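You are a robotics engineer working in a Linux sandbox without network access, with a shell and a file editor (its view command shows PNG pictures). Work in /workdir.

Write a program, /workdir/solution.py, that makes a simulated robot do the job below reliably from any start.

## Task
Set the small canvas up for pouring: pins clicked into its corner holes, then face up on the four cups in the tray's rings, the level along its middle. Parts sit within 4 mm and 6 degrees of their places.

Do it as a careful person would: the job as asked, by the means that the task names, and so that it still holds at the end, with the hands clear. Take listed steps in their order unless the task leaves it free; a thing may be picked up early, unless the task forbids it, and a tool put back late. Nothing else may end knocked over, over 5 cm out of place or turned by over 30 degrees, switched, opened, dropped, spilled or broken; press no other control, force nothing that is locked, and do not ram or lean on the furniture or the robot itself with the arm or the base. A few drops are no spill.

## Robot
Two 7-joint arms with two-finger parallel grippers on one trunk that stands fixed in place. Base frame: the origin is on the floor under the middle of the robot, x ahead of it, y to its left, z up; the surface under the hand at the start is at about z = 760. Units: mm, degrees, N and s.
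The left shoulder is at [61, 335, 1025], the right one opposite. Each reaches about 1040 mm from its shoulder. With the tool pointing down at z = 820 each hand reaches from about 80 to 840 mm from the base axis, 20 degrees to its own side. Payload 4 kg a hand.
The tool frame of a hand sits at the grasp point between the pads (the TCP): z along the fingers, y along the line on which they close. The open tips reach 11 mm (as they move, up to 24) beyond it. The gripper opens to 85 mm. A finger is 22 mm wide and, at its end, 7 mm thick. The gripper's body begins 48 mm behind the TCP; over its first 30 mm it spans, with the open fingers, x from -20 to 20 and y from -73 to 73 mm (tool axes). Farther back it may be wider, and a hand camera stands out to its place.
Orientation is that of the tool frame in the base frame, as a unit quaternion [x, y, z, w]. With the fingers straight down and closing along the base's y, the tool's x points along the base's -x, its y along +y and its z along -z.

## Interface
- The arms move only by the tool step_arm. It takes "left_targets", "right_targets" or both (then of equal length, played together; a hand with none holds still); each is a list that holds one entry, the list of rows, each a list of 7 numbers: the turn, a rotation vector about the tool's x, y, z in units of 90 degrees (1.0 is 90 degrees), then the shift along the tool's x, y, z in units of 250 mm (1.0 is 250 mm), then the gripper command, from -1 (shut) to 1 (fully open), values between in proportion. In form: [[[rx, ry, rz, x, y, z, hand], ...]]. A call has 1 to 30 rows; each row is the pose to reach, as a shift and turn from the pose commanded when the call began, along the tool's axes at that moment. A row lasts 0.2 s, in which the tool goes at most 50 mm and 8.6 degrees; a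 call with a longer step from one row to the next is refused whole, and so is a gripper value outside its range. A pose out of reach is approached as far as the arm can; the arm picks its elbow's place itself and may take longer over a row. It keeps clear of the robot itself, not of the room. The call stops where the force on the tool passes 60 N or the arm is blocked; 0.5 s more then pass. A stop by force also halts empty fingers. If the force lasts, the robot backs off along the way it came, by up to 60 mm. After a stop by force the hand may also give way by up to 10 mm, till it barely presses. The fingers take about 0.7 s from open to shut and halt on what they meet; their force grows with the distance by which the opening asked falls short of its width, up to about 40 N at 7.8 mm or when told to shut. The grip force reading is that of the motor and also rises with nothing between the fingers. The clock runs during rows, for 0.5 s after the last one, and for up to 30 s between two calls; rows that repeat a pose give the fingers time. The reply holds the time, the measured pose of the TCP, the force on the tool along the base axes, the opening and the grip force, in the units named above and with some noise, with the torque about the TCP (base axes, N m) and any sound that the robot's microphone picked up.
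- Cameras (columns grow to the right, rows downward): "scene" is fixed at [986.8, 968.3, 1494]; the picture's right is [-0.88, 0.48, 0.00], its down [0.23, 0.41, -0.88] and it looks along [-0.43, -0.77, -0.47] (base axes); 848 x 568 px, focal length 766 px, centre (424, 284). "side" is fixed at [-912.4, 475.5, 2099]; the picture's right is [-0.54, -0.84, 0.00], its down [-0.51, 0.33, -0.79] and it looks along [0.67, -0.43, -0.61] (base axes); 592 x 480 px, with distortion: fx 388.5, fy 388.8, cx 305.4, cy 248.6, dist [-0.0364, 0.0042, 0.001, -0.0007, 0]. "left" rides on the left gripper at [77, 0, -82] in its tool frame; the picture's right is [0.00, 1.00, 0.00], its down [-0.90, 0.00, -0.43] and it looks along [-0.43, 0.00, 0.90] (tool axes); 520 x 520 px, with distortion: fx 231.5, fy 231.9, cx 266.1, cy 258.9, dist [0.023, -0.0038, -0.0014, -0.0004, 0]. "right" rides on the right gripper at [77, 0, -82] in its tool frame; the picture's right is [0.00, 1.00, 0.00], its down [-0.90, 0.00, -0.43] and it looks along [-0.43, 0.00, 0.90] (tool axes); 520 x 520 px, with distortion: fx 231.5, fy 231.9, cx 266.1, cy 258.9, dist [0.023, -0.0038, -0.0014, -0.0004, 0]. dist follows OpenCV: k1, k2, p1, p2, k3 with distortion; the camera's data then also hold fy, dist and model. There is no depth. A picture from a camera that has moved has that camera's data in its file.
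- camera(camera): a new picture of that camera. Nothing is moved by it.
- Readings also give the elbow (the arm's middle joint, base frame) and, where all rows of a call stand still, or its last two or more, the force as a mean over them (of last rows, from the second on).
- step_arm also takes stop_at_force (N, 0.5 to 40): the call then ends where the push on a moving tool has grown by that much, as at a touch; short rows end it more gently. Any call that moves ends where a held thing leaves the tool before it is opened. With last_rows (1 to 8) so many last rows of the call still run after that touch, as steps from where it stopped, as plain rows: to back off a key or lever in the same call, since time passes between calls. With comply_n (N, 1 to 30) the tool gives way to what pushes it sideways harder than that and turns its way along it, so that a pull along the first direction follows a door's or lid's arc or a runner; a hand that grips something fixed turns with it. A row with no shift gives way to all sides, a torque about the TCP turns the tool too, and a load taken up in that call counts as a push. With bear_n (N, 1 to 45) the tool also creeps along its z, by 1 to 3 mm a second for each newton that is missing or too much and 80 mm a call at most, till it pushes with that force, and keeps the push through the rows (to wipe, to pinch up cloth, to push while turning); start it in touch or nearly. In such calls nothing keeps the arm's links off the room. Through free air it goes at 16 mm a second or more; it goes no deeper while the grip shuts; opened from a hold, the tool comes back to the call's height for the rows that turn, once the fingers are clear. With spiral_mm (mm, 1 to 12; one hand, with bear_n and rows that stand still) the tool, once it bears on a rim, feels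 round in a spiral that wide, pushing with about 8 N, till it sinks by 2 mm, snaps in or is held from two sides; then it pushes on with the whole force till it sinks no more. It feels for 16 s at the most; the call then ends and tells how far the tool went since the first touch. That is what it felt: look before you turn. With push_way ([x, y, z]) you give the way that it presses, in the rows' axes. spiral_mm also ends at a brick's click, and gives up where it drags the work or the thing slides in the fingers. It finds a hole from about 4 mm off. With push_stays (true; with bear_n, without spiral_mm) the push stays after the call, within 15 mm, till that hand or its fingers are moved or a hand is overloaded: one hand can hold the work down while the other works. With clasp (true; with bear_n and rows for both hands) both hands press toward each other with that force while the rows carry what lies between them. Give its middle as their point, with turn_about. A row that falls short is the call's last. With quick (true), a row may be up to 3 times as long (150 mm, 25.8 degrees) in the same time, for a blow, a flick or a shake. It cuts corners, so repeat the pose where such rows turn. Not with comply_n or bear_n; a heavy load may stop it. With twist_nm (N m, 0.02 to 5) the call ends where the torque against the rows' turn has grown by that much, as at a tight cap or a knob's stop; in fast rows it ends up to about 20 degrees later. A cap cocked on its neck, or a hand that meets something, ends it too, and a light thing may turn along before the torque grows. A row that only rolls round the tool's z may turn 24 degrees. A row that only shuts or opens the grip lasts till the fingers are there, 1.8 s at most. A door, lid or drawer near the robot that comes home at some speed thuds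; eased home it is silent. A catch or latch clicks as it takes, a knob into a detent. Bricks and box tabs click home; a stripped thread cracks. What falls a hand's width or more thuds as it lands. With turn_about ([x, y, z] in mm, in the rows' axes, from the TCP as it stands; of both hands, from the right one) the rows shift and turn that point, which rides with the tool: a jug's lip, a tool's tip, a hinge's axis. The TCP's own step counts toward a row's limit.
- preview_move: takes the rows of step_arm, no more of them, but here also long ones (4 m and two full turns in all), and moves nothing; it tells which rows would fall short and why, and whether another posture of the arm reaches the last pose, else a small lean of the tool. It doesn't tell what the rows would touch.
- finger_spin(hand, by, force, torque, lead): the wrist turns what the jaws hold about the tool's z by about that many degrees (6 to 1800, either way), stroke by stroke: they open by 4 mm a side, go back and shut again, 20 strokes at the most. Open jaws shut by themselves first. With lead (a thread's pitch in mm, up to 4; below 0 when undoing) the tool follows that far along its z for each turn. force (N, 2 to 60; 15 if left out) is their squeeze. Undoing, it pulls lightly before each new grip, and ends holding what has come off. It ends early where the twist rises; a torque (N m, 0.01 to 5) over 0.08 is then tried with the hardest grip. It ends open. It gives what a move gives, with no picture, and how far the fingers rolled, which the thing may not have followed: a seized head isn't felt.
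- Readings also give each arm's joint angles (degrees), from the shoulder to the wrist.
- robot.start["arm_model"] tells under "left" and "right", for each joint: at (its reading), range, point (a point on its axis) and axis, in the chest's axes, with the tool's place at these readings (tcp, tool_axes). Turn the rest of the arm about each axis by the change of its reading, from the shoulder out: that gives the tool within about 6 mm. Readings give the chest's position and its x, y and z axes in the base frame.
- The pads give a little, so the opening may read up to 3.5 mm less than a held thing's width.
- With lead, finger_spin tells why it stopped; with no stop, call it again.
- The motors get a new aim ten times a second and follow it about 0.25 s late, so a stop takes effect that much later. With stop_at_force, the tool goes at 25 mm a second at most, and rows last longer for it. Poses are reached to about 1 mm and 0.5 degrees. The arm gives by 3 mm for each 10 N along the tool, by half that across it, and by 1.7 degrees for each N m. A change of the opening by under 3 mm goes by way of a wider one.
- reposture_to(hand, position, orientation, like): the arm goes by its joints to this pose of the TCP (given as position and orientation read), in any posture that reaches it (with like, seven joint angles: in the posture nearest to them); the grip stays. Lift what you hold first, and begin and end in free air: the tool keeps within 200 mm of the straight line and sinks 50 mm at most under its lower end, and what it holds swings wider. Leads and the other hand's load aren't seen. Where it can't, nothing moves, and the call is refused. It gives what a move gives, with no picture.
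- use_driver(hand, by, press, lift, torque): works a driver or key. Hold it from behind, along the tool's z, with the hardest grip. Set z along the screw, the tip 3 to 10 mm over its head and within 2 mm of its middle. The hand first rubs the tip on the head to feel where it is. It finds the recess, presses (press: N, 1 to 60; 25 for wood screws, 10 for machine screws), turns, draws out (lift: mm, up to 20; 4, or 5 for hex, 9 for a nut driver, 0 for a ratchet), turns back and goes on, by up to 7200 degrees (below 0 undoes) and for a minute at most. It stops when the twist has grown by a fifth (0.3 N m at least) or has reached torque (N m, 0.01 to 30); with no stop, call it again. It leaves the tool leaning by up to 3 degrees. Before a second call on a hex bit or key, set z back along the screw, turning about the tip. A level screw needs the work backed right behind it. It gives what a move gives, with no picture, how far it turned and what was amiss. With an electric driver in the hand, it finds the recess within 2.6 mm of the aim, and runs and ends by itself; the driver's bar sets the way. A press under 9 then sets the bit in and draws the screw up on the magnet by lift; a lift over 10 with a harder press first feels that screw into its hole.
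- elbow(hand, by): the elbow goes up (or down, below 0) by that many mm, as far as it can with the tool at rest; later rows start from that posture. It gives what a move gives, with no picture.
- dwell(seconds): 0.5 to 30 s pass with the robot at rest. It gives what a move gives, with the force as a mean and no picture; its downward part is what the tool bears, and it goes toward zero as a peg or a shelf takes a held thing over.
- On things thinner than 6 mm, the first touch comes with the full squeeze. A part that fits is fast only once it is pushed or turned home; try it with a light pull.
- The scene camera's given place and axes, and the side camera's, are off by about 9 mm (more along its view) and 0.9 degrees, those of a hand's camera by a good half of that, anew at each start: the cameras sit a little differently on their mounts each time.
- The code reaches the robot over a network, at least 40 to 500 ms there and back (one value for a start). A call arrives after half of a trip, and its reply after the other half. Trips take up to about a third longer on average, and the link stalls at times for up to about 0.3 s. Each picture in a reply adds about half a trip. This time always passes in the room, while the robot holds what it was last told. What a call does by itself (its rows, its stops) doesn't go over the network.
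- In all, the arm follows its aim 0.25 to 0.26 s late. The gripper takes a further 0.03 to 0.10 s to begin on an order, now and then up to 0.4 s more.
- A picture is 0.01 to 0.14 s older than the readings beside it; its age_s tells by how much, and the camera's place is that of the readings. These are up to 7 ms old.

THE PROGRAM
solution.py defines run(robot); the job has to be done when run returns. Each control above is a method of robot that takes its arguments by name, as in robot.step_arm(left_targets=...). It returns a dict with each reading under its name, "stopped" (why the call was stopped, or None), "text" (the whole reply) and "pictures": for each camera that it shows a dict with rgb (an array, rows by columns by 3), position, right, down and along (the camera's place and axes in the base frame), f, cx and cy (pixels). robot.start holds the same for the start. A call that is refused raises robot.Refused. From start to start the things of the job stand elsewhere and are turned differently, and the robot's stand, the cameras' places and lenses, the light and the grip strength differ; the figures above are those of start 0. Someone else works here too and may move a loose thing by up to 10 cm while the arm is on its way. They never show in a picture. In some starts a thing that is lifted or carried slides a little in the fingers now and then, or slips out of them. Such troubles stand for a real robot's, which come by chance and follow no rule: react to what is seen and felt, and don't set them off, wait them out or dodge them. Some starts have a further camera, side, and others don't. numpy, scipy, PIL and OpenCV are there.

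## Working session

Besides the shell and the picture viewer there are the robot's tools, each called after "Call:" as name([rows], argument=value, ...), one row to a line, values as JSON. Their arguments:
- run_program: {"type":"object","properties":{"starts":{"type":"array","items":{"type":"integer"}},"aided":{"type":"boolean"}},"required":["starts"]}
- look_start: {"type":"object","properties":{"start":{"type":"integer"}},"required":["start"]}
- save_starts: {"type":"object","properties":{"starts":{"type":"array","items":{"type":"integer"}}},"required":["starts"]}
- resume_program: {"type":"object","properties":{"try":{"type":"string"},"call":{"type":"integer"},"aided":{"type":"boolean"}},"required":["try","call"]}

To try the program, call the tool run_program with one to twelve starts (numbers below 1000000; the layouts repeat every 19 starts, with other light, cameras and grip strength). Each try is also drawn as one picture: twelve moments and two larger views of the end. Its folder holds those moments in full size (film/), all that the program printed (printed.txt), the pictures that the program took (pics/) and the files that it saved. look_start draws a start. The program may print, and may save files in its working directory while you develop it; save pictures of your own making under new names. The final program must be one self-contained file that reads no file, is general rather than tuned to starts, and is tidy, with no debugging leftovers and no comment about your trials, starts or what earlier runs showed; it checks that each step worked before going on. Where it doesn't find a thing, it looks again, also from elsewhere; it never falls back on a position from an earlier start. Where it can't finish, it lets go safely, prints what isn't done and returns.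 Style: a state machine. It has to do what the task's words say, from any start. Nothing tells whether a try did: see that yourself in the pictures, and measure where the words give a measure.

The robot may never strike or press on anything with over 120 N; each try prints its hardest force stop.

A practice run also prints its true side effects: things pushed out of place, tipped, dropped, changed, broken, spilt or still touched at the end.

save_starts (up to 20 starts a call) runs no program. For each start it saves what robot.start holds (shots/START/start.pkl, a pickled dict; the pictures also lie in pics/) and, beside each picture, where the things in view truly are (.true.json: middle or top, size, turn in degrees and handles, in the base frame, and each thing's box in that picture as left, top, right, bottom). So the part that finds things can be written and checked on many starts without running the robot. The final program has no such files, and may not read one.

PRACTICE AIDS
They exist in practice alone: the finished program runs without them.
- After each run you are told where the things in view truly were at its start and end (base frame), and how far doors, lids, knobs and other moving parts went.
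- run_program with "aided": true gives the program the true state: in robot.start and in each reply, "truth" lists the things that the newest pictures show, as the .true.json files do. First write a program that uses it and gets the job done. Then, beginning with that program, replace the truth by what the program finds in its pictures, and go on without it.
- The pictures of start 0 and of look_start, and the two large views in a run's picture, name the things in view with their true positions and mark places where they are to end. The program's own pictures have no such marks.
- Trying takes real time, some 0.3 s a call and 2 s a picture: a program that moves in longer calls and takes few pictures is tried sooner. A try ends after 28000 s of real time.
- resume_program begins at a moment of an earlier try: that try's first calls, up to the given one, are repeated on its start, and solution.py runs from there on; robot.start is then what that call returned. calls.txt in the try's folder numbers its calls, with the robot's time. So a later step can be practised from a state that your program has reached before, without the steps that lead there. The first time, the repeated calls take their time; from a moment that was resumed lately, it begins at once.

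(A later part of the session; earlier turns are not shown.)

```bash
cd /workdir && cat src/h_arm.py src/i_scene.py
```

```text
# ---------------------------------------------------------------- the arms

LOADS = {"pin": grid([-13, 0, 13, PIN_TIP], [-6, 6], [-6, 6]),
         "cup": np.vstack([CUP_RIM * heading(np.arange(0, 360, 30.0)) + z * UP for z in (-CUP_HALF, 0, 15)]),
         "canvas": grid(np.linspace(-1, 1, 11), np.linspace(-1, 1, 9), [-1, 3.9]) * CANVAS,
         "level": grid(np.linspace(-1, 1, 11), [-1, 1], [-1, 1]) * LEVEL}


class Setback(Exception):
    """A step went wrong in a way that a fresh look may mend."""


class Rig:
    """The robot and its newest readings."""

    def __init__(self, robot):
        self.robot, self.reading, self.snaps = robot, robot.start, 0

    def call(self, control, **arguments):
        try:
            self.reading = getattr(self.robot, control)(**arguments)
        except self.robot.Refused as refusal:
            raise Setback(f"{control} was refused: {refusal}") from None
        self.snaps += "snap" in str(self.reading.get("heard"))
        return self.reading


class Arm:
    FAST, CARRY, SLOW = (45.0, 8.0), (25.0, 7.0), (10.0, 3.0)   # mm and degrees a row

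    def __init__(self, rig, side):
        self.rig, self.side = rig, side
        start = rig.robot.start
        chest = Pose(start["chest position"], Rotation.from_matrix(np.array(start["chest axes"]).T).as_matrix())
        self.kin = Kinematics(start["arm_model"][side], chest)
        self.mount = np.zeros(6)
        self.opening = OPEN
        self.held, self.hold, self.grasp_width = None, None, 0.0    # the name, pose and width of what it holds
        self.sign = 1 if side == "left" else -1
        self.home = Pose([400, 410 * self.sign, 1060], hand_down(0))

    def read(self, name):
        return self.rig.reading[f"{self.side}_{name}"]

    @property
    def pose(self):
        return Pose(self.read("position"), Rotation.from_quat(self.read("orientation")).as_matrix())

    @property
    def joints(self):
        return np.array(self.read("joint angles"), float)

    @property
    def width(self):
        return self.read("gripper_width")

    @property
    def force(self):
        return np.array(self.rig.reading.get(f"{self.side}_mean force", self.read("ft_force")), float)

    def holds(self):
        return self.held is not None and self.width > self.opening + 2

    def skin(self):
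        load = [self.hold.out(LOADS[self.held])] if self.held else []
        return np.vstack([hand_points(round(max(self.width, self.opening))), *load])

    def room_taken(self):
        """A block round the hand, the wrist and what they hold."""
        frame = Pose(self.pose.p, rot_z(azimuth(self.pose.R[:, 2])))
        own = frame.into(self.pose.out(self.skin()))
        low, high = own.min(0) - 15, own.max(0) + 15
        return Block(frame.out((low + high) / 2), frame.yaw, (high - low)[:2] / 2, frame.p[2] + high[2])

    def step(self, steps, **options):
        """Play steps given in the tool's frame. Tells whether a touch that was asked for ended them."""
        rows = [[*map(float, rotvec(s.R) / 90), *map(float, s.p / 250), self.opening / 42.5 - 1] for s in steps]
        reply = self.rig.call("step_arm", **{f"{self.side}_targets": [rows]}, **options)
        stopped = reply["stopped"]
        if stopped and "spiral_mm" not in options and "as much as was asked" not in stopped:
            raise Setback(f"the {self.side} arm {stopped}")
        if self.held and not self.holds():
            raise Setback(f"the {self.held} has slipped out of the {self.side} hand")
        if self.held and abs(self.width - self.grasp_width) > 3:
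            self.grasp_width = self.width
            raise Setback(f"the {self.held} has shifted in the {self.side} hand")
        return bool(stopped)

    def follow(self, poses, pace=FAST, rest=1, **options):
        """Go along straight lines through the poses; a pose given twice is a short halt."""
        rows, last = [], self.pose
        for pose in poses:
            count = max(1, int(np.ceil(max(np.divide(last.gap(pose), pace)) - 1e-6)))
            rows += [last.toward(pose, (i + 1) / count) for i in range(count)]
            last = pose
        rows += [last] * rest
        origin = self.pose
        for chunk in np.array_split(np.array(rows), np.ceil(len(rows) / 21)):
            if self.step([origin.inv() @ row for row in chunk], **options):
                return True
            origin = chunk[-1]
        return False

    def move(self, pose, pace=FAST, **options):
        return self.follow([pose], pace, **options)

    def settle(self, pose, tolerance=0.7):
        """Correct the tool's place until it is as near to the pose as asked."""
        for attempt in range(6):
            distance, angle = self.pose.gap(pose)
            if distance <= tolerance + 0.1 * attempt and angle <= 0.6 + 0.1 * attempt:
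                return
            self.move(pose, self.SLOW)
        if self.pose.gap(pose)[0] > tolerance + 3:
            raise Setback(f"the {self.side} hand doesn't come to its place")

    def lower(self, pose, force):
        """Feel the way to a pose. Tells by how many mm a touch kept the tool above it."""
        self.move(pose, self.SLOW, stop_at_force=force)
        return self.pose.p[2] - pose.p[2]

    def rise(self, height):
        self.move(self.pose.raised(height), self.CARRY)

    def set_fingers(self, opening):
        self.opening = float(opening)
        self.step([Pose()] * 3)

    def route(self, target, joints, blocks, margin):
        """The lowest way up, across and down that clears the blocks; the wrist turns joint by joint."""
        start, first = self.pose, self.joints
        count = int(max(start.gap(target)[0] / 44, np.abs(joints - first)[4:].sum() / 7, 1)) + 1
        shares = np.linspace(0, 1, count + 1)
        axes = [start.R] + [self.kin.forward(first + s * (joints - first)).R for s in shares[1:-1]] + [target.R]
        skin = np.array([self.skin() @ R.T for R in axes])
        for height in np.arange(min(start.p[2], target.p[2]), 1120, 15.0):
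            a, b = (np.append(p[:2], max(p[2], height)) for p in (start.p, target.p))
            places = a + shares[:, None] * (b - a)
            if clearance(blocks, skin + places[:, None]) >= margin:
                break
        across = [Pose(p, R) for p, R in zip(places, axes)]
        return across[:1] * 2 * int(a[2] > start.p[2]) + across[1:] + [across[-1], target] * int(b[2] > target.p[2])

    def travel(self, target, blocks, then=(), margin=18.0, rest=1):
        """Go to a pose, in a posture from which the poses in `then` can be reached too."""
        postures = self.kin.plan([target, *then])[1]
        if postures is None:
            raise Setback(f"the {self.side} arm can't reach {np.round(target.p)}")
        joints = postures[0]
        for _ in range(3):
            if abs(self.joints[0]) > 100:
                self.untwist(blocks)
            self.follow(self.route(target, joints, blocks, margin), self.CARRY if self.held else self.FAST, rest)
            distance, angle = self.pose.gap(target)
            if distance < 8 and angle < 2 and (self.joints[5] > 0 or joints[5] < 45):
                return
            self.untwist(blocks)
        raise Setback(f"the {self.side} arm fell short of {np.round(target.p)}")

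    def untwist(self, blocks):
        """Go home and take the plain elbow-up posture there."""
        joints = self.kin.plan([self.home])[1][0]
        self.rise(max(0.0, self.home.p[2] - self.pose.p[2]))
        for last_try in (False, True):
            try:
                self.rig.call("reposture_to", hand=self.side, position=self.home.p.tolist(),
                              orientation=Rotation.from_matrix(self.home.R).as_quat().tolist(), like=joints.tolist())
                return
            except Setback:
                if not last_try:
                    self.follow(self.route(self.home, joints, blocks, 30), self.CARRY)

    def look(self):
        picture = self.rig.robot.camera(camera=self.side)["pictures"][self.side]
        return View(picture, self.pose.p, self.mount, self.width)

    def inspect(self, point, distance, blocks, count=2, leans=(-25, -12, 0, 12, 25), spin=0.0):
        """Pictures of a point from different directions; `spin` rewards a different yaw as well."""
        options = []
        for yaw in range(-180, 180, 20):
            for lean in leans:
                pose = watching(point, distance, yaw, lean)
                ease, postures = self.kin.plan([pose])
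                if ease > 0 and clearance(blocks, pose.out(self.skin())) > 20:
                    options.append((pose, postures[0], 0.3 * ease - 0.1 * abs(lean)))
        if len(options) < count:
            raise Setback(f"the {self.side} camera can't be brought over {np.round(point)}")

        def worth(option):
            pose, joints, ease = option
            novelty = min((min(angle_between(pose.R[:, 2], view.tool.R[:, 2]), 28)
                           + spin * min(abs(wrap(pose.yaw - view.tool.yaw)), 80) for view in views), default=0)
            return novelty + ease - 0.04 * np.abs(joints - self.joints)[4:].sum()

        views = []
        for _ in range(count):
            self.travel(max(options, key=worth)[0], blocks, rest=2)
            views.append(self.look())
        return views


def watching(point, distance, yaw, lean=0.0):
    """The tool pose whose camera has the point at that distance, in the free part of its picture."""
    R = hand_down(yaw, lean)
    return Pose(point - R @ (CAMERA_PLACE + distance * unit([-0.1, 0, 1])), R)


# ---------------------------------------------------------------- what is known of the table

def sits(thing, place, distance=3.0, angle=3.0):
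    """Whether a thing that looks the same both ways round is at a place."""
    return (thing is not None and np.linalg.norm(thing.p - place.p) < distance
            and abs(wrap(thing.yaw - place.yaw, 180)) < angle and angle_between(thing.R[:, 2], place.R[:, 2]) < angle + 1)


def same_way(thing, before):
    """The pose of a thing that looks the same both ways round, with its x as near as can be to that of another pose."""
    turned = thing is not None and before is not None and thing.R[:, 0] @ before.R[:, 0] < 0
    return thing @ Pose(R=rot_z(180)) if turned else thing


def face_down(canvas):
    return canvas is not None and canvas.R[2, 2] > 0


class Scene:
    """Where the things were last seen. The canvas's z points out of its back."""

    def __init__(self):
        self.tray = self.board = self.cork = self.canvas = self.level = None
        self.pins, self.cups = [], []       # the loose pins, and all cups
        self.filled = set()                 # corners of the canvas in which a pin stands
        self.hovering = []                  # the room taken by a hand that waits with the canvas

    @property
    def bench(self):
        """The middle of the board's top, with x pointing away from the robot."""
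        return self.board @ Pose(BOARD[2] * UP, rot_z(-90))

    def surroundings(self):
        """The zones off the board in which the table's other things stand."""
        card = self.bench @ Pose([3, 439, 0], rot_z(27))
        zones = [(self.bench, 215, 600, -600, 520, 850), (self.bench, 235, 600, -600, 520, 895),
                 (self.bench, 110, 240, -640, -510, 875),
                 (card, 0, 220, 0, 450, 825), (card, 40, 220, 0, 450, 895), (card, 85, 220, 0, 450, 1010)]
        return [Block(frame.out([(x0 + x1) / 2, (y0 + y1) / 2, 0]), frame.yaw, [(x1 - x0) / 2, (y1 - y0) / 2], top)
                for frame, x0, x1, y0, y1, top in zones]

    def hole(self, corner):
        return self.canvas.out(CORNERS[corner] + CANVAS[2] * UP)

    def ring(self, corner):
        return self.tray.out(CORNERS[corner] + (FLOOR_Z - BOARD_Z - TRAY[2]) * UP)

    def cup_in(self, corner):
        """The cup that stands properly in that ring, if any."""
        place = self.ring(corner) + CUP_HALF * UP
        return next((cup for cup in self.cups
                     if np.linalg.norm(cup.p - place) < 3 and angle_between(cup.R[:, 2], UP) < 3.5), None)

    def loose_cups(self):
        placed = [self.cup_in(corner) for corner in range(4)]
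        return [cup for cup in self.cups if cup not in placed]

    def cups_stand(self):
        return all(self.cup_in(corner) for corner in range(4))

    def hidden_rings(self):
        """The rings over which the canvas lies."""
        return [corner for corner in range(4) if self.canvas is not None
                and within(*np.abs(self.canvas.into(self.ring(corner))[:2]), CANVAS, CUP_TOP)]

    def canvas_rests_on_cups(self):
        return self.cups_stand() and sits(self.canvas, self.canvas_place(), 15, 8)

    def canvas_place(self):
        """Where the canvas belongs: face up, its pins on the cups."""
        return Pose([*self.tray.p[:2], SEAT_Z + 2 * PIN_HALF + CANVAS[2]], hand_down(self.tray.yaw))

    def level_place(self):
        return Pose(self.canvas.p + (CANVAS[2] + LEVEL[2]) * UP, rot_z(self.canvas.yaw))

    def blocks(self, *without):
        """Everything that a hand must keep clear of."""
        if self.board is None:
            return [Block([600, 0], 0, [500, 900], 900)]

        def wanted(things):
            return [thing for thing in things if thing is not None and not any(thing is other for other in without)]

        def box(thing, half, **more):
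            return Block(thing.p, thing.yaw, np.abs(rot_z(-thing.yaw) @ thing.R)[:2] @ half,
                         thing.p[2] + np.abs(thing.R[2]) @ half, **more)

        blocks = [box(self.board, BOARD), box(self.tray, TRAY, wall=7), Block(self.tray.p, self.tray.yaw, TRAY[:2], FLOOR_Z)]
        blocks += [Block(self.ring(corner), 0, [0, 0], RING_Z + 3.5, RING_RADIUS + 2, 4) for corner in range(4)]
        blocks += [box(cork, CORK) for cork in wanted([self.cork])] + [box(level, LEVEL) for level in wanted([self.level])]
        blocks += [pin_block(pin) for pin in wanted(self.pins)]
        unseen = [Pose(self.ring(corner) + CUP_HALF * UP) for corner in self.hidden_rings() if not self.cup_in(corner)]
        for cup in wanted(self.cups) + unseen:
            tilt = np.hypot(*cup.R[:2, 2])
            blocks += [Block(cup.out([0, 0, z]), 0, [0, 0], cup.out([0, 0, z + 9])[2] + radius * tilt, radius)
                       for z, radius in ((-17, 30), (0, 27), (17, 24))]
        for canvas in wanted([self.canvas]):
            blocks.append(box(canvas, CANVAS, wall=BAR if face_down(canvas) else None))
            blocks += [Block(self.hole(corner), 0, [0, 0], self.hole(corner)[2] + 2 * PIN_HALF, PIN_RADIUS)
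                       for corner in self.filled if face_down(canvas)]
        return blocks + self.hovering + self.surroundings()

    def support(self, point):
        """The height of table, board or tray under a point."""
        if within(*np.abs(self.tray.into(point)[:2]), TRAY):
            return FLOOR_Z
        return BOARD_Z if within(*np.abs(self.board.into(point)[:2]), BOARD) else TABLE_Z

    def free_places(self, near, room, least):
        """Places on board or tray that have that much room round them, or the least that will do; near ones first."""
        places = self.bench.out(grid(np.arange(-120, 121, 20), np.arange(-340, 341, 20), [0]))
        places[:, 2] = [self.support(place) for place in places]
        standing = [block for block in self.blocks() if block.frame.p[2] > FLOOR_Z + 1]
        free = np.min([block.across(places) for block in standing], 0)
        if self.canvas is not None:
            free[within(*np.abs(self.canvas.into(places))[:, :2].T, CANVAS)] = -1
        order = np.argsort(0.03 * np.linalg.norm(places - near, axis=1) - np.minimum(free, room))
        return [places[i] for i in order if free[i] >= least]

    def is_work_area(self, places):
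        """Whether places lie on or near the board, away from the table's other things."""
        own = self.bench.into(places)
        return np.all([own[..., 0] > -260, np.abs(own[..., 1]) < 640]
                      + [block.across(places) > 12 for block in self.surroundings()], 0)

    def may_hold_loose_pin(self, places):
        """Red things count as loose pins only in the work area, and not at the canvas's holes."""
        return np.all([self.is_work_area(places)] + [np.linalg.norm((places - self.hole(corner))[..., :2], axis=-1) > 26
                                                     for corner in self.filled], 0)
```

```bash
cd /workdir && cat src/j_grips.py src/b_kin.py src/c_room.py; cat t24.py
```

```text
# ---------------------------------------------------------------- ways to hold things

@dataclass
class Grip:
    """A way to take a thing: the tool's pose, the opening to come with, the thing's pose in the shut hand,
    its width there, by how much less than that the fingers are told to shut, and how far off that width may be."""
    tool: Pose
    opening: float
    hold: Pose
    merit: float = 0.0
    width: float = 0.0
    squeeze: float = OPEN
    play: float = 3.5


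def reach_ease(arm, pose, lift=45.0):
    """How easily the arm comes down on a pose from above (minus infinity: not at all)."""
    return arm.kin.plan([pose.raised(lift), pose])[0]


def clear_grips(arm, grips, blocks, least=0.8):
    """The grips that the arm can reach with that much room to spare, about the best first."""
    grips = sorted(grips, key=lambda grip: -grip.merit)
    for first in range(0, len(grips), 48):
        batch, rated = grips[first:first + 48], []
        rooms = np.minimum(*(hand_room(blocks, [grip.tool for grip in batch], [grip.opening - shut for grip in batch])
                             for shut in (0, 7)))
        for grip, room in zip(batch, rooms):
            ease = reach_ease(arm, grip.tool) if room >= least else -np.inf
            if np.isfinite(ease):
                rated.append(replace(grip, merit=grip.merit + 0.2 * ease + 2 * min(room, 4)))
        yield from sorted(rated, key=lambda grip: -grip.merit)


def placings(hold, pose, opening, yaws=range(0, 360, 15)):
    """Ways to bring a held thing to a pose, turned about the vertical as suits the arm."""
    return [Grip(Pose(pose.p, rot_z(yaw) @ pose.R) @ hold.inv(), opening, hold) for yaw in yaws]


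def pin_grips(pin, leans, depths=(7, 4.5), sways=(0,), slides=(0,)):
    """Grips across a pin's head. With a positive lean the fingers point toward the needle and stop short of the
    flange, so that the pin can be stood in a hole. The depth is how far their lowest corner reaches past the axis."""
    rolls = sways if abs(pin.R[2, 0]) < 0.7 else range(0, 360, 20)
    approaches = ((32, 0, 0), (25, 0, -3), (25, 3, -5), (25, -3, -5), (25, 6, -25), (25, -6, -25))
    for lean, camera, roll, depth, slide in product(leans, (180, 0), rolls, depths, slides):
        R = hand_down(camera, lean if camera == 0 else -lean)
        cos, sin = heading(lean)[:2]
        tips = np.array([np.sign(lean) * (10.3 - 11 * cos) + slide, 0, 11 * abs(sin) - depth])
        tool = Pose(tips - tip_reach(2 * PIN_RADIUS) * R[:, 2], R)
        placed = pin @ Pose(R=turn([1, 0, 0], roll)) @ tool
        for opening, shift, cost in approaches if placed.R[2, 2] < -0.45 else ():
            merit = 3 * depth - 0.3 * abs(lean - leans[0]) + 4 * (camera == 180) - 10 * abs(placed.R[2, 1]) - abs(slide)
            yield Grip(placed.shifted(shift * placed.R[:, 1]), opening, tool.inv(), merit + cost, 2 * PIN_RADIUS)


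def pin_end_grips(pin):
    """Grips between knob and needle, for a pin that lies close alongside something."""
    for yaw, lean, aside, opening in product((90, -90), (0, 12, -12, 24, -24), (0, 3.5, -3.5, 6, -6), (52, 45)):
        R, length = hand_down(yaw, lean), PIN_HALF + PIN_TIP
        tips = np.array([(PIN_TIP - PIN_HALF) / 2, aside, 11 * abs(np.sin(np.radians(lean))) - 7])
        tool = Pose(tips - tip_reach(length) * R[:, 2], R)
        yield Grip(pin @ tool, opening, tool.inv(), 0.5 * opening - 20 - abs(aside) - 0.3 * abs(lean), length, 5)


def pin_presses(knob):
    """Ways to put the shut fingertips on a pin's knob."""
    for yaw, lean in product(range(0, 360, 30), (0, 12, 24, 36)):
        R = hand_down(yaw, lean)
        yield Grip(Pose(knob - R @ [-11.0 * np.sign(lean), 0, tip_reach(0)], R), 8, Pose(), -0.3 * lean)


def cup_grips(cup):
    for yaw, lean, opening in product(range(0, 360, 20), (0, 10, 20, 30), (72, 62)):
        R = hand_down(yaw, lean)
        tips = (CUP_HALF - 24 + 5 * np.sin(np.radians(lean))) * UP
        tool = Pose(tips - tip_reach(2 * CUP_TOP + 6) * R[:, 2], R)
        yield Grip(cup @ tool, opening, tool.inv(), 0.3 * opening - 0.35 * lean, 2 * CUP_TOP + 7, 12, 4.5)


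def tipped_cup_grips(cup):
    """Grips across a cup that lies on its side; the more the fingers point toward its rim, the better."""
    flat = rot_z(azimuth(-cup.R[:, 2]))
    for lean, camera, sway, opening in product((40, 50, 30, 20, 0, -20), (180, 0), (0, 20, -20), (74, 64)):
        R = turn(cup.R[:, 2], sway) @ flat @ hand_down(camera, lean if camera == 0 else -lean)
        tool = Pose(cup.out([0, 0, 5]) + (11 - tip_reach(50)) * R[:, 2], R)
        merit = 0.3 * opening - 0.5 * abs(lean - 45) + 4 * (camera == 180) - 0.3 * abs(sway)
        yield Grip(tool, opening, tool.inv() @ cup, merit, 52, 12, 4.5)


def bar_grips(canvas):
    """Grips from above across a bar of the canvas's frame."""
    for side, camera, lean, opening in product((0, 90, 180, 270), (90, -90), (0, 15, -15), (50, 42)):
        on_long_bar = side % 180 == 90
        R = hand_down(side + camera, lean)
        tips = (CANVAS[int(on_long_bar)] - BAR / 2) * heading(side) + (11 * abs(np.sin(np.radians(lean))) - 4) * UP
        tool = Pose(tips - tip_reach(BAR) * R[:, 2], R)
        yield Grip(canvas @ tool, opening, tool.inv(), 8 * on_long_bar + 0.5 * opening - 0.4 * abs(lean), BAR)


def edge_grip(canvas, side, swing, up, aside=0.0, dip=0.0):
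    """A grip that pinches an edge of the canvas between two pins. Where the canvas lies low, the fingers dip:
    the lower one reaches under the edge, and the hand has to come level before the grip is as planned."""
    out, top = heading(side), np.sign(canvas.R[2, 2]) * UP
    edge = CANVAS[int(side % 180 == 90)] * out + aside * np.cross(UP, out)
    way = -heading(side + swing)
    level = np.array([np.cross(up * top, way), up * top, way]).T
    tool = Pose(edge - 26 * out - tip_reach(2 * CANVAS[2]) * way, level)
    opening, R = 44 + max(0.0, dip - 27), turn(np.cross(top, way), dip) @ level
    dipped = Pose(edge - CANVAS[2] * top + (opening / 2 - 5) * up * R[:, 1] + R[:, 2], R)
    return Grip(canvas @ (dipped if dip else tool), opening, tool.inv(), -0.5 * abs(swing) - 0.2 * abs(aside) - 0.6 * dip,
                2 * CANVAS[2])


def edge_grips(canvas):
    """All ways to pinch the canvas by an edge."""
    slants = [(swing, 0) for swing in (0, 15, -15)] + [(0, dip) for dip in (18, 27, 36)]
    return [edge_grip(canvas, side, swing, up, aside, dip) for side, (swing, dip), up, aside
            in product((0, 90, 180, 270), slants, (1, -1), (0, 15, -15, 30, -30))]


def rolling(tool, way):
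    """Half a turn about the fingers, in steps."""
    return [tool @ Pose(R=rot_z(way * angle)) for angle in range(0, 181, 20)]


def hands_apart(one, other):
    """The gap between two half-open hands in these poses."""
    return np.linalg.norm(one.out(hand_points(45))[:, None] - other.out(hand_points(45)), axis=-1).min()


def level_grips(level, places=(0, 12, -12)):
    """Grips from above across the level, however it lies."""
    height, flat = np.abs(level.R[2]) @ LEVEL, Pose(level.p, rot_z(level.yaw))
    for place, yaw, lean, gap, spare in product(places, (0, 180), (0, 10, -10, 20, -20, 30, -30), (24, 11), (3, 10)):
        R = hand_down(yaw, lean)
        tips = np.array([place, 0, spare - height + 11 * abs(np.sin(np.radians(lean)))])
        tool = flat @ Pose(tips - tip_reach(level_width(level)) * R[:, 2], R)
        merit = 0.4 * gap - spare - 0.35 * abs(lean) - 0.3 * abs(place - places[0])
        if spare < height:
            yield Grip(tool, level_width(level) + gap, tool.inv() @ level, merit, level_width(level))


def level_width(level):
    """How wide the level is between fingers that come from above."""
    return 2 * (LEVEL[1] if upright(level) else LEVEL[2])


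# ---------------------------------------------------------------- kinematics

class Kinematics:
    """One arm as a ball shoulder, a hinged elbow and a ball wrist."""

    SWIVELS = np.arange(-30.0, 31.0, 7.5)

    def __init__(self, model, chest):
        self.chest = chest
        self.at = np.array(model["at"], float)
        self.low, self.high = np.array(model["range"], float).T
        self.points = np.array(model["point"], float)
        self.axes = unit(model["axis"])
        self.tool = Pose(model["tcp"], Rotation.from_matrix(np.array(model["tool_axes"]).T).as_matrix())
        links = self._links(np.zeros(7))
        points = np.array([link.out(p) for link, p in zip(links, self.points)])
        axes = np.array([link.R @ a for link, a in zip(links, self.axes)])
        straight = links[-1] @ self.tool
        self.signs = np.sign(axes[np.arange(7), [2, 1, 2, 1, 2, 1, 2]])
        self.shoulder = np.append(points[0, :2], points[1, 2])
        self.upper, self.fore = points[3, 2] - points[1, 2], points[5, 2] - points[3, 2]
        self.hand_length = straight.p[2] - points[5, 2]
        self.straight_axes = straight.R

    def _links(self, q):
        frame, links = Pose(), []
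        for point, axis, by in zip(self.points, self.axes, q - self.at):
            R = turn(axis, by)
            frame = frame @ Pose(point - R @ point, R)
            links.append(frame)
        return links

    def forward(self, q):
        return self.chest @ self._links(q)[-1] @ self.tool

    def postures(self, pose):
        """Joint angles that reach the pose, one set for each swivel of the elbow."""
        pose = self.chest.inv() @ pose
        span = pose.p - self.hand_length * pose.R[:, 2] - self.shoulder
        length = np.linalg.norm(span)
        if not abs(self.upper - self.fore) < length < self.upper + self.fore - 8:
            return None
        way = span / length
        rise = unit(UP - way[2] * way)
        swivel = np.radians(self.SWIVELS)[:, None]
        out = np.cos(swivel) * rise + np.sin(swivel) * np.cross(way, rise)
        along = (self.upper ** 2 - self.fore ** 2 + length ** 2) / (2 * length)
        upper = unit(along * way + np.sqrt(self.upper ** 2 - along ** 2) * out)
        fore = unit(span - self.upper * upper)
        hinge = unit(np.cross(upper, fore))
        bend = np.degrees(np.arccos(np.clip((upper * fore).sum(1), -1, 1)))
        shoulder = self._zyz(np.stack([np.cross(hinge, upper), hinge, upper], -1))
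        shoulder = np.where(np.abs(shoulder[:, 2:]) > 90, shoulder * [1, -1, 1] + [180, 0, 180], shoulder)
        forearm = np.stack([np.cross(hinge, fore), hinge, fore], -1)
        wrist = self._zyz(forearm.transpose(0, 2, 1) @ pose.R @ self.straight_axes.T)
        return wrap(np.c_[shoulder, bend, wrist] * self.signs)

    @staticmethod
    def _zyz(R):
        return np.degrees(np.c_[np.arctan2(R[:, 1, 2], R[:, 0, 2]), np.arccos(np.clip(R[:, 2, 2], -1, 1)),
                                np.arctan2(R[:, 2, 1], -R[:, 2, 0])])

    def margins(self, q):
        """Degrees left to the nearest end of a joint, or to a wrist that is too straight."""
        return np.minimum(np.minimum(q - self.low, self.high - q).min(-1), q[..., 5] - 10)

    def plan(self, poses):
        """The best posture in which to run through the poses: how easy it is, and its joint angles at each.

        The robot picks its elbow's place itself, so the ease falls if any place of it straightens the wrist.
        """
        sets = [self.postures(pose) for pose in poses]
        if any(q is None for q in sets):
            return -np.inf, None
        sets = np.array(sets)
        margins = self.margins(sets).min(0)
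        smooth = np.abs(np.diff(sets, axis=0)).max((0, 2), initial=0) < 150
        ease = np.where((margins > 5) & smooth, np.minimum(margins, 30) - 0.4 * np.abs(self.SWIVELS), -np.inf)
        ease -= 2.5 * max(0.0, 20 - sets[..., 5].min())
        best = int(np.argmax(ease))
        return (ease[best], sets[:, best]) if np.isfinite(ease[best]) else (-np.inf, None)


# ---------------------------------------------------------------- room to move

TABLE_Z, BOARD_Z = 760.0, 768.0
OPEN = 85.0


def grid(*axes):
    return np.stack(np.meshgrid(*axes, indexing="ij"), -1).reshape(-1, len(axes)).astype(float)


def tip_reach(opening):
    """How far the fingertips stand out beyond the TCP."""
    return float(np.interp(opening, [0, 18, 30, 45, 65, 85], [23.9, 24.2, 23.3, 21.8, 17.6, 11.0]))


def finger_points(opening):
    """Points on the skin of the finger on the tool's +y side."""
    tip, inner = tip_reach(opening), opening / 2
    return np.vstack([grid(np.array([-1, -0.35, 0.35, 1]) * half, [inner, inner + thick], [tip - depth])
                      for depth, half, thick in ((0, 11, 7), (6, 11, 8), (11, 11, 12), (22, 11, 13), (33, 14, 17),
                                                 (45, 17, 31))]
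                     + [grid([-19, 0, 19], [inner / 2, 64 + opening / 9], [-58, -75])])


@lru_cache(maxsize=None)
def hand_points(opening):
    """Points on the skin of hand and wrist, in the tool's frame."""
    side = [finger_points(opening), grid([-20, 0, 20], [0, 20], [-48]),
            grid([-56, -32], [0, 16], [-83, -120]), grid([64, 88], [0, 14], [-83]), grid([100], [0, 14], [-104]),
            grid([60, 85], [0, 25, 48], [-140, -172])]
    round_side = heading(np.arange(0, 181, 30.0))
    side += [radius * round_side + [0, 0, z] for z, radius in ((-103, 38), (-165, 40), (-230, 46), (-320, 55))]
    side = np.vstack(side)
    return np.vstack([side, side * [1, -1, 1]])


class Block:
    """An upright prism that stands on the table: a rectangle (half sizes) grown by a radius, solid or just a wall."""

    def __init__(self, centre, yaw, half, top, radius=0.0, wall=None):
        self.frame, self.half = Pose([*centre[:2], top], rot_z(yaw)), np.array(half, float)
        self.radius, self.wall, self.extent = radius, wall, np.hypot(*half) + radius

    def across(self, points):
        """Distance from the ground plan; below 0 inside."""
        across = self._outside(np.abs(self.frame.into(points)[..., :2]) - self.half) - self.radius
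        return across if self.wall is None else np.maximum(across, -across - self.wall)

    def distance(self, points):
        return self._outside(np.stack([self.across(points), points[..., 2] - self.frame.p[2]], -1))

    @staticmethod
    def _outside(excess):
        return np.linalg.norm(np.maximum(excess, 0), axis=-1) + np.minimum(excess.max(-1), 0)


def distances(blocks, points):
    """How far each point is from the table or the nearest block, up to 40 mm."""
    least = np.minimum(points[..., 2] - TABLE_Z, 40.0)
    for block in blocks:
        offset = points - block.frame.p
        near = (offset[..., 2] < 40) & (np.hypot(offset[..., 0], offset[..., 1]) < block.extent + 40)
        if near.any():
            least[near] = np.minimum(least[near], block.distance(points[near]))
    return least


def clearance(blocks, points):
    return distances(blocks, points).min()


def hand_room(blocks, poses, openings):
    """The room left round the hand in each pose; the farther a part is from the fingertips, the more it needs."""
    skins = np.array([hand_points(round(opening)) for opening in openings])
    points = np.array([pose.out(skin) for pose, skin in zip(poses, skins)])
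    return (distances(blocks, points) - 0.07 * np.maximum(15 - skins[..., 2], 0)).min(1)
from dev import *
class FR:
    def __init__(s,st): s.start=st
def true_scene(s,flip=1):
    sc=Scene(); g=lambda n:things(s,n)
    b=g('blue work board')[0]; sc.board=Pose(b['centre'],rot_z(b['yaw']+180)); sc.tray=tpose(g('drip tray')[0]); sc.cork=tpose(g('cork block')[0]); sc.canvas=tpose(g('small canvas')[0])
    l=g('pocket level')[0]; sc.level=tpose(l)@Pose(R=turn([1,0,0],l['tilt']))
    sc.cups=[tpose(t) for t in g('riser cup')]
    for t in g('giant push pin'):
        a=flip*heading(t['yaw']+90)*np.sin(np.radians(t['tilt']))+UP*-np.cos(np.radians(t['tilt']))
        sc.pins.append(pin_pose(t['centre']-6*a,a))
    return sc
def arms(s):
    rig=Rig(FR(start(s))); return Arm(rig,'left'),Arm(rig,'right')
if __name__=='__main__':
  for s in range(19):
    L,R=arms(s); t0=time.time(); out=[]
    for flip in(1,-1):
        sc=true_scene(s,flip)
        for p in sc.pins:
            bl=sc.blocks(p)
            if bl[7].across(p.out(grid([-12,0,12],[0],[0]))).min()<8: out.append('--'); continue
            d=next(clear_grips(L,pin_grips(p,(45,35,55)),bl),None)
            if d: out.append('D%d'%d.merit)
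            else:
                d=next(clear_grips(L,pin_grips(p,(0,20,-20,-45),(7,4.5,3),(0,13,-13)),bl,.4),None); out.append('v%d'%d.merit if d else 'XX')
        out.append('|')
    print(s,*out,'%.0fs'%(time.time()-t0))
```

```bash
cd /workdir && cat dev.py dev_stub.py harness.py cfg.py build.py st.sh lg.sh; cat src/f_things.py
```

```text
"""Development harness: logs calls and pictures, never part of the solution."""
from lib import *
import lib,re
class Proxy:
    def __init__(s,robot,base=0):
        s._r=robot; s.start=robot.start; s.Refused=robot.Refused; s.n=base; s.last=robot.start; s.pics=[]; s.tag=''
        s.log=open('log.txt','w'); s.t0=time.time()
    def note(s,*a): print(*a,file=s.log,flush=True)
    def __getattr__(s,name):
        if name.startswith('_'): raise AttributeError(name)
        def f(**kw):
            try: r=getattr(s._r,name)(**kw)
            except s.Refused as e: s.note('REFUSED',name,e); raise
            s.n+=1
            if name=='camera':
                h=kw['camera']; p=r['pictures'][h]
                if h in('left','right'):
                    s.pics.append(dict({k:v for k,v in p.items() if k!='rgb'},hand=h,tcp=s.last[h+'_position'],width=s.last[h+'_gripper_width'],tag=s.tag,call=s.n,truth=r.get('truth'),
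                        other={k:v for k,v in s.last.items() if k.endswith(('position','orientation','width'))}))
                    pickle.dump(s.pics,open('views.pkl','wb'))
                s.note(s.n,'camera',h,'#%d'%(len(s.pics)-1),s.tag)
            elif name=='preview_move': s.note(s.n,name,r['text'][:200])
            else:
                s.last=r; h=kw.get('hand') or ('left' if 'left_targets' in kw else 'right')
                R=Rotation.from_quat(r[h+'_orientation']).as_matrix()
                extra={k:v for k,v in r.items() if not k.startswith(('left_','right_','chest')) and 'allow' not in k and k not in('truth','t','text','stopped','pictures') and not k.startswith('stopped')}
                rows=len(kw.get(h+'_targets',[[]])[0])
                s.note(s.n,name[:4],h[0],rows,'t%.0f'%r['t'],np.array(r[h+'_position']),'yaw%.0f z%.0f'%(azimuth(R[:,0]),angle_between(R[:,2],-UP)),'F',np.round(r.get(h+'_mean force',r[h+'_ft_force']),1),'w',r[h+'_gripper_width'],r[h+'_grasp_force'],
                    np.round(r[h+'_joint angles']).astype(int),re.sub(r'stopped in row|\(\w+ hand\)|; the commanded.*|the force on the tool changed by','',r['stopped'] or '')[:130],str(extra or '').replace('the left tool went since the first touch','went')[:200])
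            return r
        return f
def views_of(run,mounts=None):
    from PIL import Image
    P=pickle.load(open(f'{run}/views.pkl','rb'))
    files=sorted(f for f in glob.glob(f'{run}/pics/*.png') if f.endswith(('left.png','right.png')) and not os.path.basename(f).startswith('000'))
    mounts=mounts or {'left':np.zeros(6),'right':np.zeros(6)}
    V=[]
    for p,f in zip(P,files[-len(P):]):
        v=View(dict(p,rgb=np.array(Image.open(f).convert('RGB'))),p['tcp'],mounts[p['hand']],p['width']); v.tag=p['tag']; v.hand=p['hand']; v.file=f; v.meta=p; V.append(v)
    return V,mounts
def things(s,name): return [t for t in truth(s) if t['name']==name]
def which_layout(start_):
    b=np.array(start_['left_position']+start_['right_position'])
    return int(os.getcwd().split('start')[-1])%19
RUNS={1:'runs/011_start1',3:'runs/011_start3',**{s:f'runs/012_start{s}' for s in(0,2,5,6,9,12,17,18)}}
def tpose(t): return Pose(t['centre'],rot_z(t['yaw']))
import sys; sys.path.insert(0,'/workdir')
import harness
def run(robot): harness.play(robot)
"""Dev only: runs the job with logging, snapshots for resume, and optional hooks from cfg.py."""
from dev import *
import lib,traceback,copy,importlib,builtins
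def fmt(P):
    if P is None: return 'None'
    if isinstance(P,Pose): return '<%.1f %.1f %.1f y%.1f e%.1f z%.1f>'%(*P.p,P.yaw,np.degrees(np.arcsin(np.clip(P.R[2,0],-1,1))),angle_between(P.R[:,2],UP))
    if isinstance(P,(list,tuple)): return '['+' '.join(fmt(x) for x in P)+']'
    if isinstance(P,(float,np.floating)): return '%.2f'%P
    return str(P)
def snapshot(job):
    rb=job.rig.robot; rd=job.rig.reading; job.rig.robot=None; job.rig.reading={k:v for k,v in rd.items() if k not in('pictures','truth')}
    b=pickle.dumps(job); job.rig.robot=rb; job.rig.reading=rd; return b
def play(robot):
    import cfg
    s=int(os.getcwd().split('start')[-1].split('_')[0]); job=None; base=0
    if robot.start.get('t',1)>0.5:
        snaps={}
        for f in sorted(glob.glob(f'/workdir/runs/*_start{s}*/states.pkl')): 
            for n,(t,b) in pickle.load(open(f,'rb')).items():
                if n==cfg.CALL and (not cfg.TRY or cfg.TRY in f): snaps[f]=b
        job=pickle.loads(snaps[sorted(snaps)[-1]]); base=getattr(cfg,'BASE',0) or cfg.CALL
    px=Proxy(robot,base)
    if job is None: job=Job(px)
    else: job.rig.robot=px
    depth=[0]
    def spy(owner,name,label=None):
        f=getattr(owner,name)
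        def g(*a,**k):
            depth[0]+=1
            try: r=f(*a,**k)
            finally: depth[0]-=1
            if not depth[0]: px.note('   >',name,getattr(a[0],'__name__','') if a else '',('from '+fmt(a[1])) if len(a)>1 and isinstance(a[1],Pose) else '',fmt(r))
            return r
        setattr(owner,name,g)
    for n in [n for n in dir(lib) if n.startswith(('find_','fit','refit'))]: spy(lib,n)
    spy(PinOutlines,'fit')
    if not hasattr(Arm,'look0'): Arm.look0=Arm.look
    def look(a):
        v=Arm.look0(a); tr=px.pics[-1].get('truth')
        for b in job.arms:
            if tr and b.held:
                P=b.pose@b.hold; c=P.out([6,0,0]) if b.held=='pin' else P.p
                ts=[t for t in tr if t['name'].endswith(b.held) and np.linalg.norm(t['centre']-c)<60]
                if ts:
                    t=min(ts,key=lambda t:np.linalg.norm(t['centre']-c)); px.note('   T held',b.held,'err(own axes)',P.R.T@(t['centre']-c),'true yaw/tilt',t['yaw'],t['tilt'],'mine',fmt(P))
        return v
    Arm.look=look
    lib.print=lambda *a:(px.note('!!',*a),builtins.print(px.n,*a))
    states={}; t0=time.time()
    if hasattr(cfg,'before'): cfg.before(job,px,s)
    while job.state is not State.DONE:
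        states[px.n]=(job.state.name,snapshot(job)); pickle.dump(states,open('states.pkl','wb'))
        px.tag=job.state.name; px.note('==',px.n,job.state.name,'real %.0f'%(time.time()-t0))
        if hasattr(cfg,'stop') and cfg.stop(job,px,s) or px.n>750 or time.time()-t0>1800: break
        try: job.advance()
        except Exception: px.note(traceback.format_exc()); builtins.print(traceback.format_exc()[-500:]); break
    if hasattr(cfg,'after'): cfg.after(job,px,s)
    px.note('== END',px.n); builtins.print('calls',px.n,'setbacks',job.setbacks,'real %.0f'%(time.time()-t0))
"""Dev only. Fault injection by the thousands of the start number:
1: cups tipped on purpose (no pins)   2: pins dropped   3: canvas (left), level dropped   4: canvas (right) dropped
5: cups dropped on their way (no pins)   6: everything once, at random"""
from lib import *
CALL=0; TRY=''
def stop(job,px,s):
    k=s//1000
    return k in(1,5) and job.scene.tray is not None and job.scene.cups_stand() or k==2 and len(job.clicked)==4
def before(job,px,s):
    k=s//1000; rng=np.random.default_rng(s)
    if k==0 or k>9: return
    Job.MOST_SETBACKS=16 if k in(1,2,5) else 7
    if k in(1,5):
        c0=Job.choose
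        def choose(self):
            st=c0(self); return State.PICK_CUP if st in(State.PICK_PIN,State.PRESS_PIN) else st
        Job.choose=choose
    if k==1:
        p0=Job.place_cup; left=[3]; n=[0]
        def place_cup(self):
            n[0]+=1
            if left[0] and n[0]%2:
                left[0]-=1; arm=self.holder('cup'); sc=self.scene
                for _ in range(200):
                    p=sc.bench.out([rng.uniform(-110,130),rng.uniform(-470,100),45]); P=Pose(p,rot_z(rng.uniform(0,360))@rot_y(65))
                    g=next(clear_grips(arm,[Grip(P@Pose(R=rot_z(a))@arm.hold.inv(),80,arm.hold) for a in range(0,360,20)],sc.blocks(),4),None)
                    if g and clearance(sc.blocks(),P.out(LOADS['cup']))>4: break
                px.note('INJECT tip at',p); arm.travel(g.tool,sc.blocks()); arm.held=None; arm.set_fingers(85); arm.rise(60); raise Setback('injected')
            return p0(self)
        Job.place_cup=place_cup; return
    U=rng.uniform
    plan={2:[('pin','left',U(10,500)),None,('pin','left',U(10,250)),None,('pin','left',U(200,700))],
          3:[('canvas','left',20+s%10*22),('level',None,30+s%10*40)],
          4:[('canvas','right',30+s%10*65),('level',None,390-s%10*40)],
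          5:[('cup',None,U(20,330)),None,('cup',None,U(20,330)),None,('cup',None,U(20,330)),None,('cup',None,U(20,330))],
          6:[('pin','left',U(10,400)),('cup',None,U(20,330)),('canvas','left',U(10,200)),('level',None,U(20,350))]}[k]
    gone={'left':0.,'right':0.}; s0=Arm.step; h0=Job.shut
    def shut(self,arm,*a):
        h0(self,arm,*a); gone[arm.side]=0.
        if plan and plan[0] is None: plan.pop(0); gone[arm.side]=-1e9
    Job.shut=shut
    def step(arm,steps,**o):
        if arm.held and plan and plan[0] and plan[0][0]==arm.held and plan[0][1] in(None,arm.side) and not o:
            last=Pose()
            for i,st in enumerate(steps):
                d,a=last.gap(st); gone[arm.side]+=d+0.6*a; last=st
                if gone[arm.side]>plan[0][2]:
                    px.note('INJECT drop',plan.pop(0),(arm.pose@st).p); steps=list(steps)+[steps[-1]]*6
                    rows=[[*map(float,rotvec(x.R)/90),*map(float,x.p/250),(min(85,arm.width+(16 if arm.held!='canvas' else 30)) if i<=j<i+5 else arm.opening)/42.5-1] for j,x in enumerate(steps)][:30]
                    arm.rig.call('step_arm',**{f'{arm.side}_targets':[rows]}); return s0(arm,[Pose()]*3)
        return s0(arm,steps,**o)
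    Arm.step=step
import glob,re
text=''
for f in sorted(glob.glob('/workdir/src/*.py')):
    s=open(f).read().strip('\n')
    text+=('\n\n' if f.endswith('a_geom.py') else '\n\n\n' if text else '')+s
open('/workdir/solution.py','w').write(text+'\n')
print(len(text.splitlines()),'lines; longest',max(map(len,text.splitlines())))
#!/bin/bash
# states and setbacks of runs
for d in runs/$1*; do echo -n "$d: "; grep -E "^(==|!!)" $d/log.txt | grep -v CHOOSE | sed 's/ real.*//; s/^== //' | tr '\n' ';' | sed 's/PICK_/p/g; s/PLACE_/l/g; s/SEAT_/s/g; s/_CANVAS//g'; echo; done
#!/bin/bash
# lg.sh RUN FROM TO : log lines between calls
awk -v a=$2 -v b=${3:-99999} '{ if ($1 ~ /^[0-9]+$/) n=$1; if (n>=a && n<=b) print }' runs/$1*/log.txt | sed 's/  */ /g; s/\[ /[/g; s/ \]/]/g' | cut -c1-${W:-230}
# ---------------------------------------------------------------- the things of the job

# Each thing has its frame at its middle, x along its length and z up as it normally stands.
CORNERS = grid([-85.5, 85.5], [-60, 60], [0])          # of the tray's rings and of the canvas's holes
BOARD, TRAY, CORK = np.array([380, 165, 4.0]), np.array([140, 112.5, 8.0]), np.array([95, 20, 8.0])
CANVAS, LEVEL = np.array([101.5, 76, 9.0]), np.array([75, 9, 15.0])
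BAR, BORDER = 32.0, 8.0                                # widths of the canvas's frame and of the cloth on its back
FLOOR_Z, RING_Z, RING_RADIUS = 772.0, 774.3, 32.6      # the tray's floor and its rings
CUP_HALF, CUP_TOP, CUP_RIM, CUP_TAPER = 25.5, 20.5, 29.0, 0.15
SEAT_Z = FLOOR_Z + 47.7                                # the sunken bottoms of the cups in the rings
CUP_ON_SIDE = rot_y(99.5)
FLAT = np.array([10, 10, 0, 0, 0, 5])                  # the slack of a thing that lies flat at a known height


def within(x, y, half, margin=0.0):
    return (x < half[0] + margin) & (y < half[1] + margin)


def tray_shape(eye):
    """The four rings, which are oval in section."""
    core, tangents, _ = np.hstack([circle(centre + (RING_Z - BOARD_Z - TRAY[2]) * UP, RING_RADIUS, 36)
                                   for centre in CORNERS])
    across = unit(np.cross(tangents, core - eye)) * [1.95, 1.95, 3.2]
    return [("warm", np.hstack([[core + side * across, tangents, core] for side in (1, -1)]))]


def board_shape(eye):
    return [("blue", box_outline(BOARD, eye, 12))]


def cork_shape(eye):
    return [("warm", box_outline(CORK, eye))]


def canvas_back_shape(eye):
    """The canvas with its z out of the back: the wood's border and the holes."""
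    holes = [circle(corner + CANVAS[2] * UP, 2.3, 8) for corner in CORNERS]
    return [("wood", rectangle(CANVAS[0] - BORDER, CANVAS[1] - BORDER, CANVAS[2], 5)), ("dark", np.hstack(holes))]


def corner_shape(corner):
    """The part of the canvas's back round one of its holes."""
    return lambda eye: [(tone, edge[:, np.linalg.norm(edge[0] - CORNERS[corner], axis=1) < 50])
                        for tone, edge in canvas_back_shape(eye)]


def canvas_face_shape(eye):
    return [("white", box_outline(CANVAS, eye))]


def cup_shape(eye):
    rim = circle((1 - CUP_HALF) * UP, CUP_RIM, 48)
    wall_in_sight = ((eye - rim[0]) * (rim[0] - rim[2] + CUP_TAPER * UP)).sum(1) > 0
    return [("white", np.hstack([circle(CUP_HALF * UP, CUP_TOP, 40), rim[:, wall_in_sight]]))]


def tipped_cup_shape(eye):
    """The whole outline of a cup, against a ground that may be darker or lighter."""
    ends = [circle(z * UP, radius, 40) for z, radius in ((CUP_HALF, CUP_TOP), (1 - CUP_HALF, CUP_RIM))]
    facing = ((eye - ends[0][0]) * (ends[0][0] - ends[0][2] + CUP_TAPER * UP)).sum(1)
    edges = [end[:, (facing > 0) != (sign * eye[2] > CUP_HALF)] for end, sign in zip(ends, (1, -1))]
    spread = (CUP_TOP - CUP_TAPER * (eye[2] - CUP_HALF)) / max(np.hypot(*eye[:2]), 1.0)
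    for sign in (1, -1) if abs(spread) < 1 else ():
        side = heading(azimuth(eye) + sign * np.degrees(np.arccos(spread)))
        top = CUP_TOP * side + CUP_HALF * UP
        edges.append(line(top, top + 47 * (CUP_TAPER * side - UP), -side, 3.5))
    return [("any", np.hstack(edges))]


def level_shape(eye):
    edge = box_outline(LEVEL - [5, 0.6, 0.6], eye, 3.5, ends=False)
    return [("yellow", edge[:, (np.abs(edge[0, :, 0]) > 24) | (edge[0, :, 2] < 0)])]


def find_tray(views):
    def rings(x, y):
        off = np.abs(np.hypot(x - CORNERS[-1, 0], y - CORNERS[-1, 1]) - RING_RADIUS)
        return off < 4, (off > 8) & (off < 14)

    chart = Chart(views, RING_Z, half=(300, 400))
    score, guess = chart.match(chart.colour("orange"), rings, 155, range(0, 180, 3))
    return guess.raised(BOARD_Z + TRAY[2] - RING_Z) if score > 0.08 else None


def find_board(views):
    def rim(x, y):
        return within(x, y, BOARD) & ~within(x, y, BOARD, -20), within(x, y, BOARD, 20) & ~within(x, y, BOARD)

    chart = Chart(views, BOARD_Z)
    score, guess = chart.match(chart.colour("blue"), rim, 440, range(70, 111, 2))
    return fit(board_shape, guess.raised(-BOARD[2]), views, FLAT)[0] if score > 0.3 else None


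def fit_loose(shape, guess, views):
    """Fit a thing that may lie askew on top of others."""
    rough, _ = fit(shape, guess, views, [12, 12, 15, 12, 12, 6], (14, 9, 5, 3))
    return refit(shape, rough, views, [6, 6, 8, 5, 5, 3])


def canvas_fits(views):
    """Ever less likely ways for the canvas to lie: face down, flat or on top of something; face up, at any height."""
    def frame(x, y):
        wood = within(x, y, CANVAS, -BORDER - 1) & ~within(x, y, CANVAS, -BAR + 1)
        cloth = within(x, y, CANVAS, 2) & ~within(x, y, CANVAS, -BORDER + 1) | within(x, y, CANVAS, -BAR - 10)
        return wood, cloth

    def face(x, y):
        return within(x, y, CANVAS, -4), within(x, y, CANVAS, 22) & ~within(x, y, CANVAS, 4)

    for lift in (0, 12, 40):
        chart = Chart(views, BOARD_Z + 2 * CANVAS[2] + lift)
        score, top = chart.match(chart.colour("wood"), frame, 132, range(0, 180, 4))
        guess = top.raised(-CANVAS[2])
        if score > 0.25 and lift == 0:
            yield fit(canvas_back_shape, guess, views, [8, 8, 0.3, 0.3, 0.3, 4])
        elif score > 0.25:
            yield fit_loose(canvas_back_shape, guess, views)
    for support in (SEAT_Z, BOARD_Z + 8, BOARD_Z + 30):
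        chart = Chart(views, support + 2 * PIN_HALF + 2 * CANVAS[2], half=(260, 500))
        score, top = chart.match(chart.mean(chart.layers(lambda view: view.tone("white"))), face, 160, range(0, 180, 4))
        if score > 30:
            yield fit_loose(canvas_face_shape, Pose(top.p - CANVAS[2] * UP, hand_down(top.yaw)), views)


def find_canvas(views):
    fits = []
    for pose, share in canvas_fits(views):
        if share > 0.62:
            return pose
        fits.append((pose, share))
    pose, share = best_of(fits)
    return pose if share > 0.52 else None


def find_cork(views, canvas):
    def bar(x, y):
        return within(x, y, CORK), within(x, y, CORK, 15) & ~within(x, y, CORK, 4)

    chart = Chart(views, BOARD_Z + 2 * CORK[2])
    wood = chart.colour("wood")
    if canvas is not None:
        wood[within(*np.abs(canvas.into(chart.places))[..., :2].transpose(2, 0, 1), CANVAS)] = 0
    score, guess = chart.match(wood, bar, 120, range(0, 180, 4))
    return fit(cork_shape, guess.raised(-CORK[2]), views, FLAT)[0] if score > 0.5 else None


def upright(thing):
    return thing.R[2, 2] > 0.7


def shape_of_cup(cup):
    return cup_shape if upright(cup) else tipped_cup_shape


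def fit_cup(guess, views):
    return refit(shape_of_cup(guess), guess, views, [4, 4, 3, 8, 8, 0])


def round_things(views, z, radius, blur, bright):
    """A chart, and how surely a round thing is at each place of it; without `bright`, it may also be darker than its ground."""
    chart, power = Chart(views, z), 1 if bright else 2
    slopes = [np.tensordot([-1, -1j], np.gradient(layer), 1) for layer in chart.layers(lambda view: view.tone("white"))]
    slopes = [(slope / (np.abs(slope) + 8)) ** power for slope in slopes]
    stencil = chart.stencil(radius + 2.5 * blur)
    ring = np.exp(-((np.linalg.norm(stencil, axis=-1) - radius) / blur) ** 2)
    kernel = (unit(stencil) @ [1, 1j, 0]) ** power * ring / ring.sum()
    return chart, sum(cv2.filter2D(chart.mean([part(slope) for slope in slopes]), -1, part(kernel).astype(np.float32))
                      for part in (np.real, np.imag))


def find_cups(views, may_lie, count):
    """Up to so many cups: those that stand upside down, and if they are too few, those that lie on their sides."""
    def is_new(places):
        return np.all([may_lie(places)] + [np.linalg.norm((places - cup.p)[..., :2], axis=-1) > 40 for cup in cups], 0)

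    def keep(fits, least):
        for cup, share in sorted(fits, key=lambda pair: -pair[1]):
            if share > least and is_new(cup.p) and len(cups) < count:
                cups.append(cup)

    def fit_tipped(place):
        near = [view for view in views if view.sees(view.project(place[None]))[0]]
        starts = (Pose(place, rot_z(yaw) @ CUP_ON_SIDE) for yaw in range(0, 360, 45))
        rough = best_of(fit(tipped_cup_shape, start, near, [12, 12, 12, 20, 20, 0], (12, 7, 4, 2)) for start in starts)
        return fit_cup(rough[0], near) if len(near) > 1 else (rough[0], 0.0)

    cups = []
    chart, score = round_things(views, BOARD_Z + 2 * CUP_HALF - 2, CUP_TOP, 3, True)
    keep((fit_cup(Pose(place).raised(-CUP_HALF), views) for place in chart.peaks(score * is_new(chart.places), 0.27)[:9]), 0.5)
    if len(cups) < count:
        chart, score = round_things(views, BOARD_Z + CUP_HALF, 27, 4, False)
        keep(map(fit_tipped, chart.peaks(score * is_new(chart.places), 0.04)[:14]), 0.52)
    return cups


def find_level(views, support, centre=(620, 0), **area):
    """The level, upright or on its side, and its merit. `support` gives the height of the surface under a place."""
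    def bar(x, y):
        return within(x, y, [70, 11]), within(x, y, [90, 36]) & ~within(x, y, [76, 24])

    chart = Chart(views, support(np.array([*centre, 0])) + LEVEL[2], centre, **area)
    score, guess = chart.match(chart.colour("yellow"), bar, 100, range(0, 180, 4))
    vial, fits = grid(range(-16, 17, 4), [0], [9]), []
    for half, roll in ((LEVEL[2], 0), (LEVEL[1], 90), (LEVEL[1], -90)) if score > 0.22 else ():
        start = guess.nudged([0, 0, support(guess.p) + half - guess.p[2], roll, 0, 0])
        slack = [8, 6, 0.7, 0.3, 1.5, 2] if roll == 0 else [8, 0.7, 6, 0.3, 2, 1.5]
        pose, share = fit(level_shape, start, views, slack, (12, 6, 3, 2))
        if share < 0.5:
            askew, askew_share = fit_loose(level_shape, start, views)
            pose, share = best_of([(pose, share), (askew, askew_share - 0.15)])
        greens = [sample(view.colour("green"), view.project(pose.out(vial))).mean() for view in views]
        fits.append((pose, share + np.mean(sorted(greens)[-2:])))
    return best_of(fits)
```

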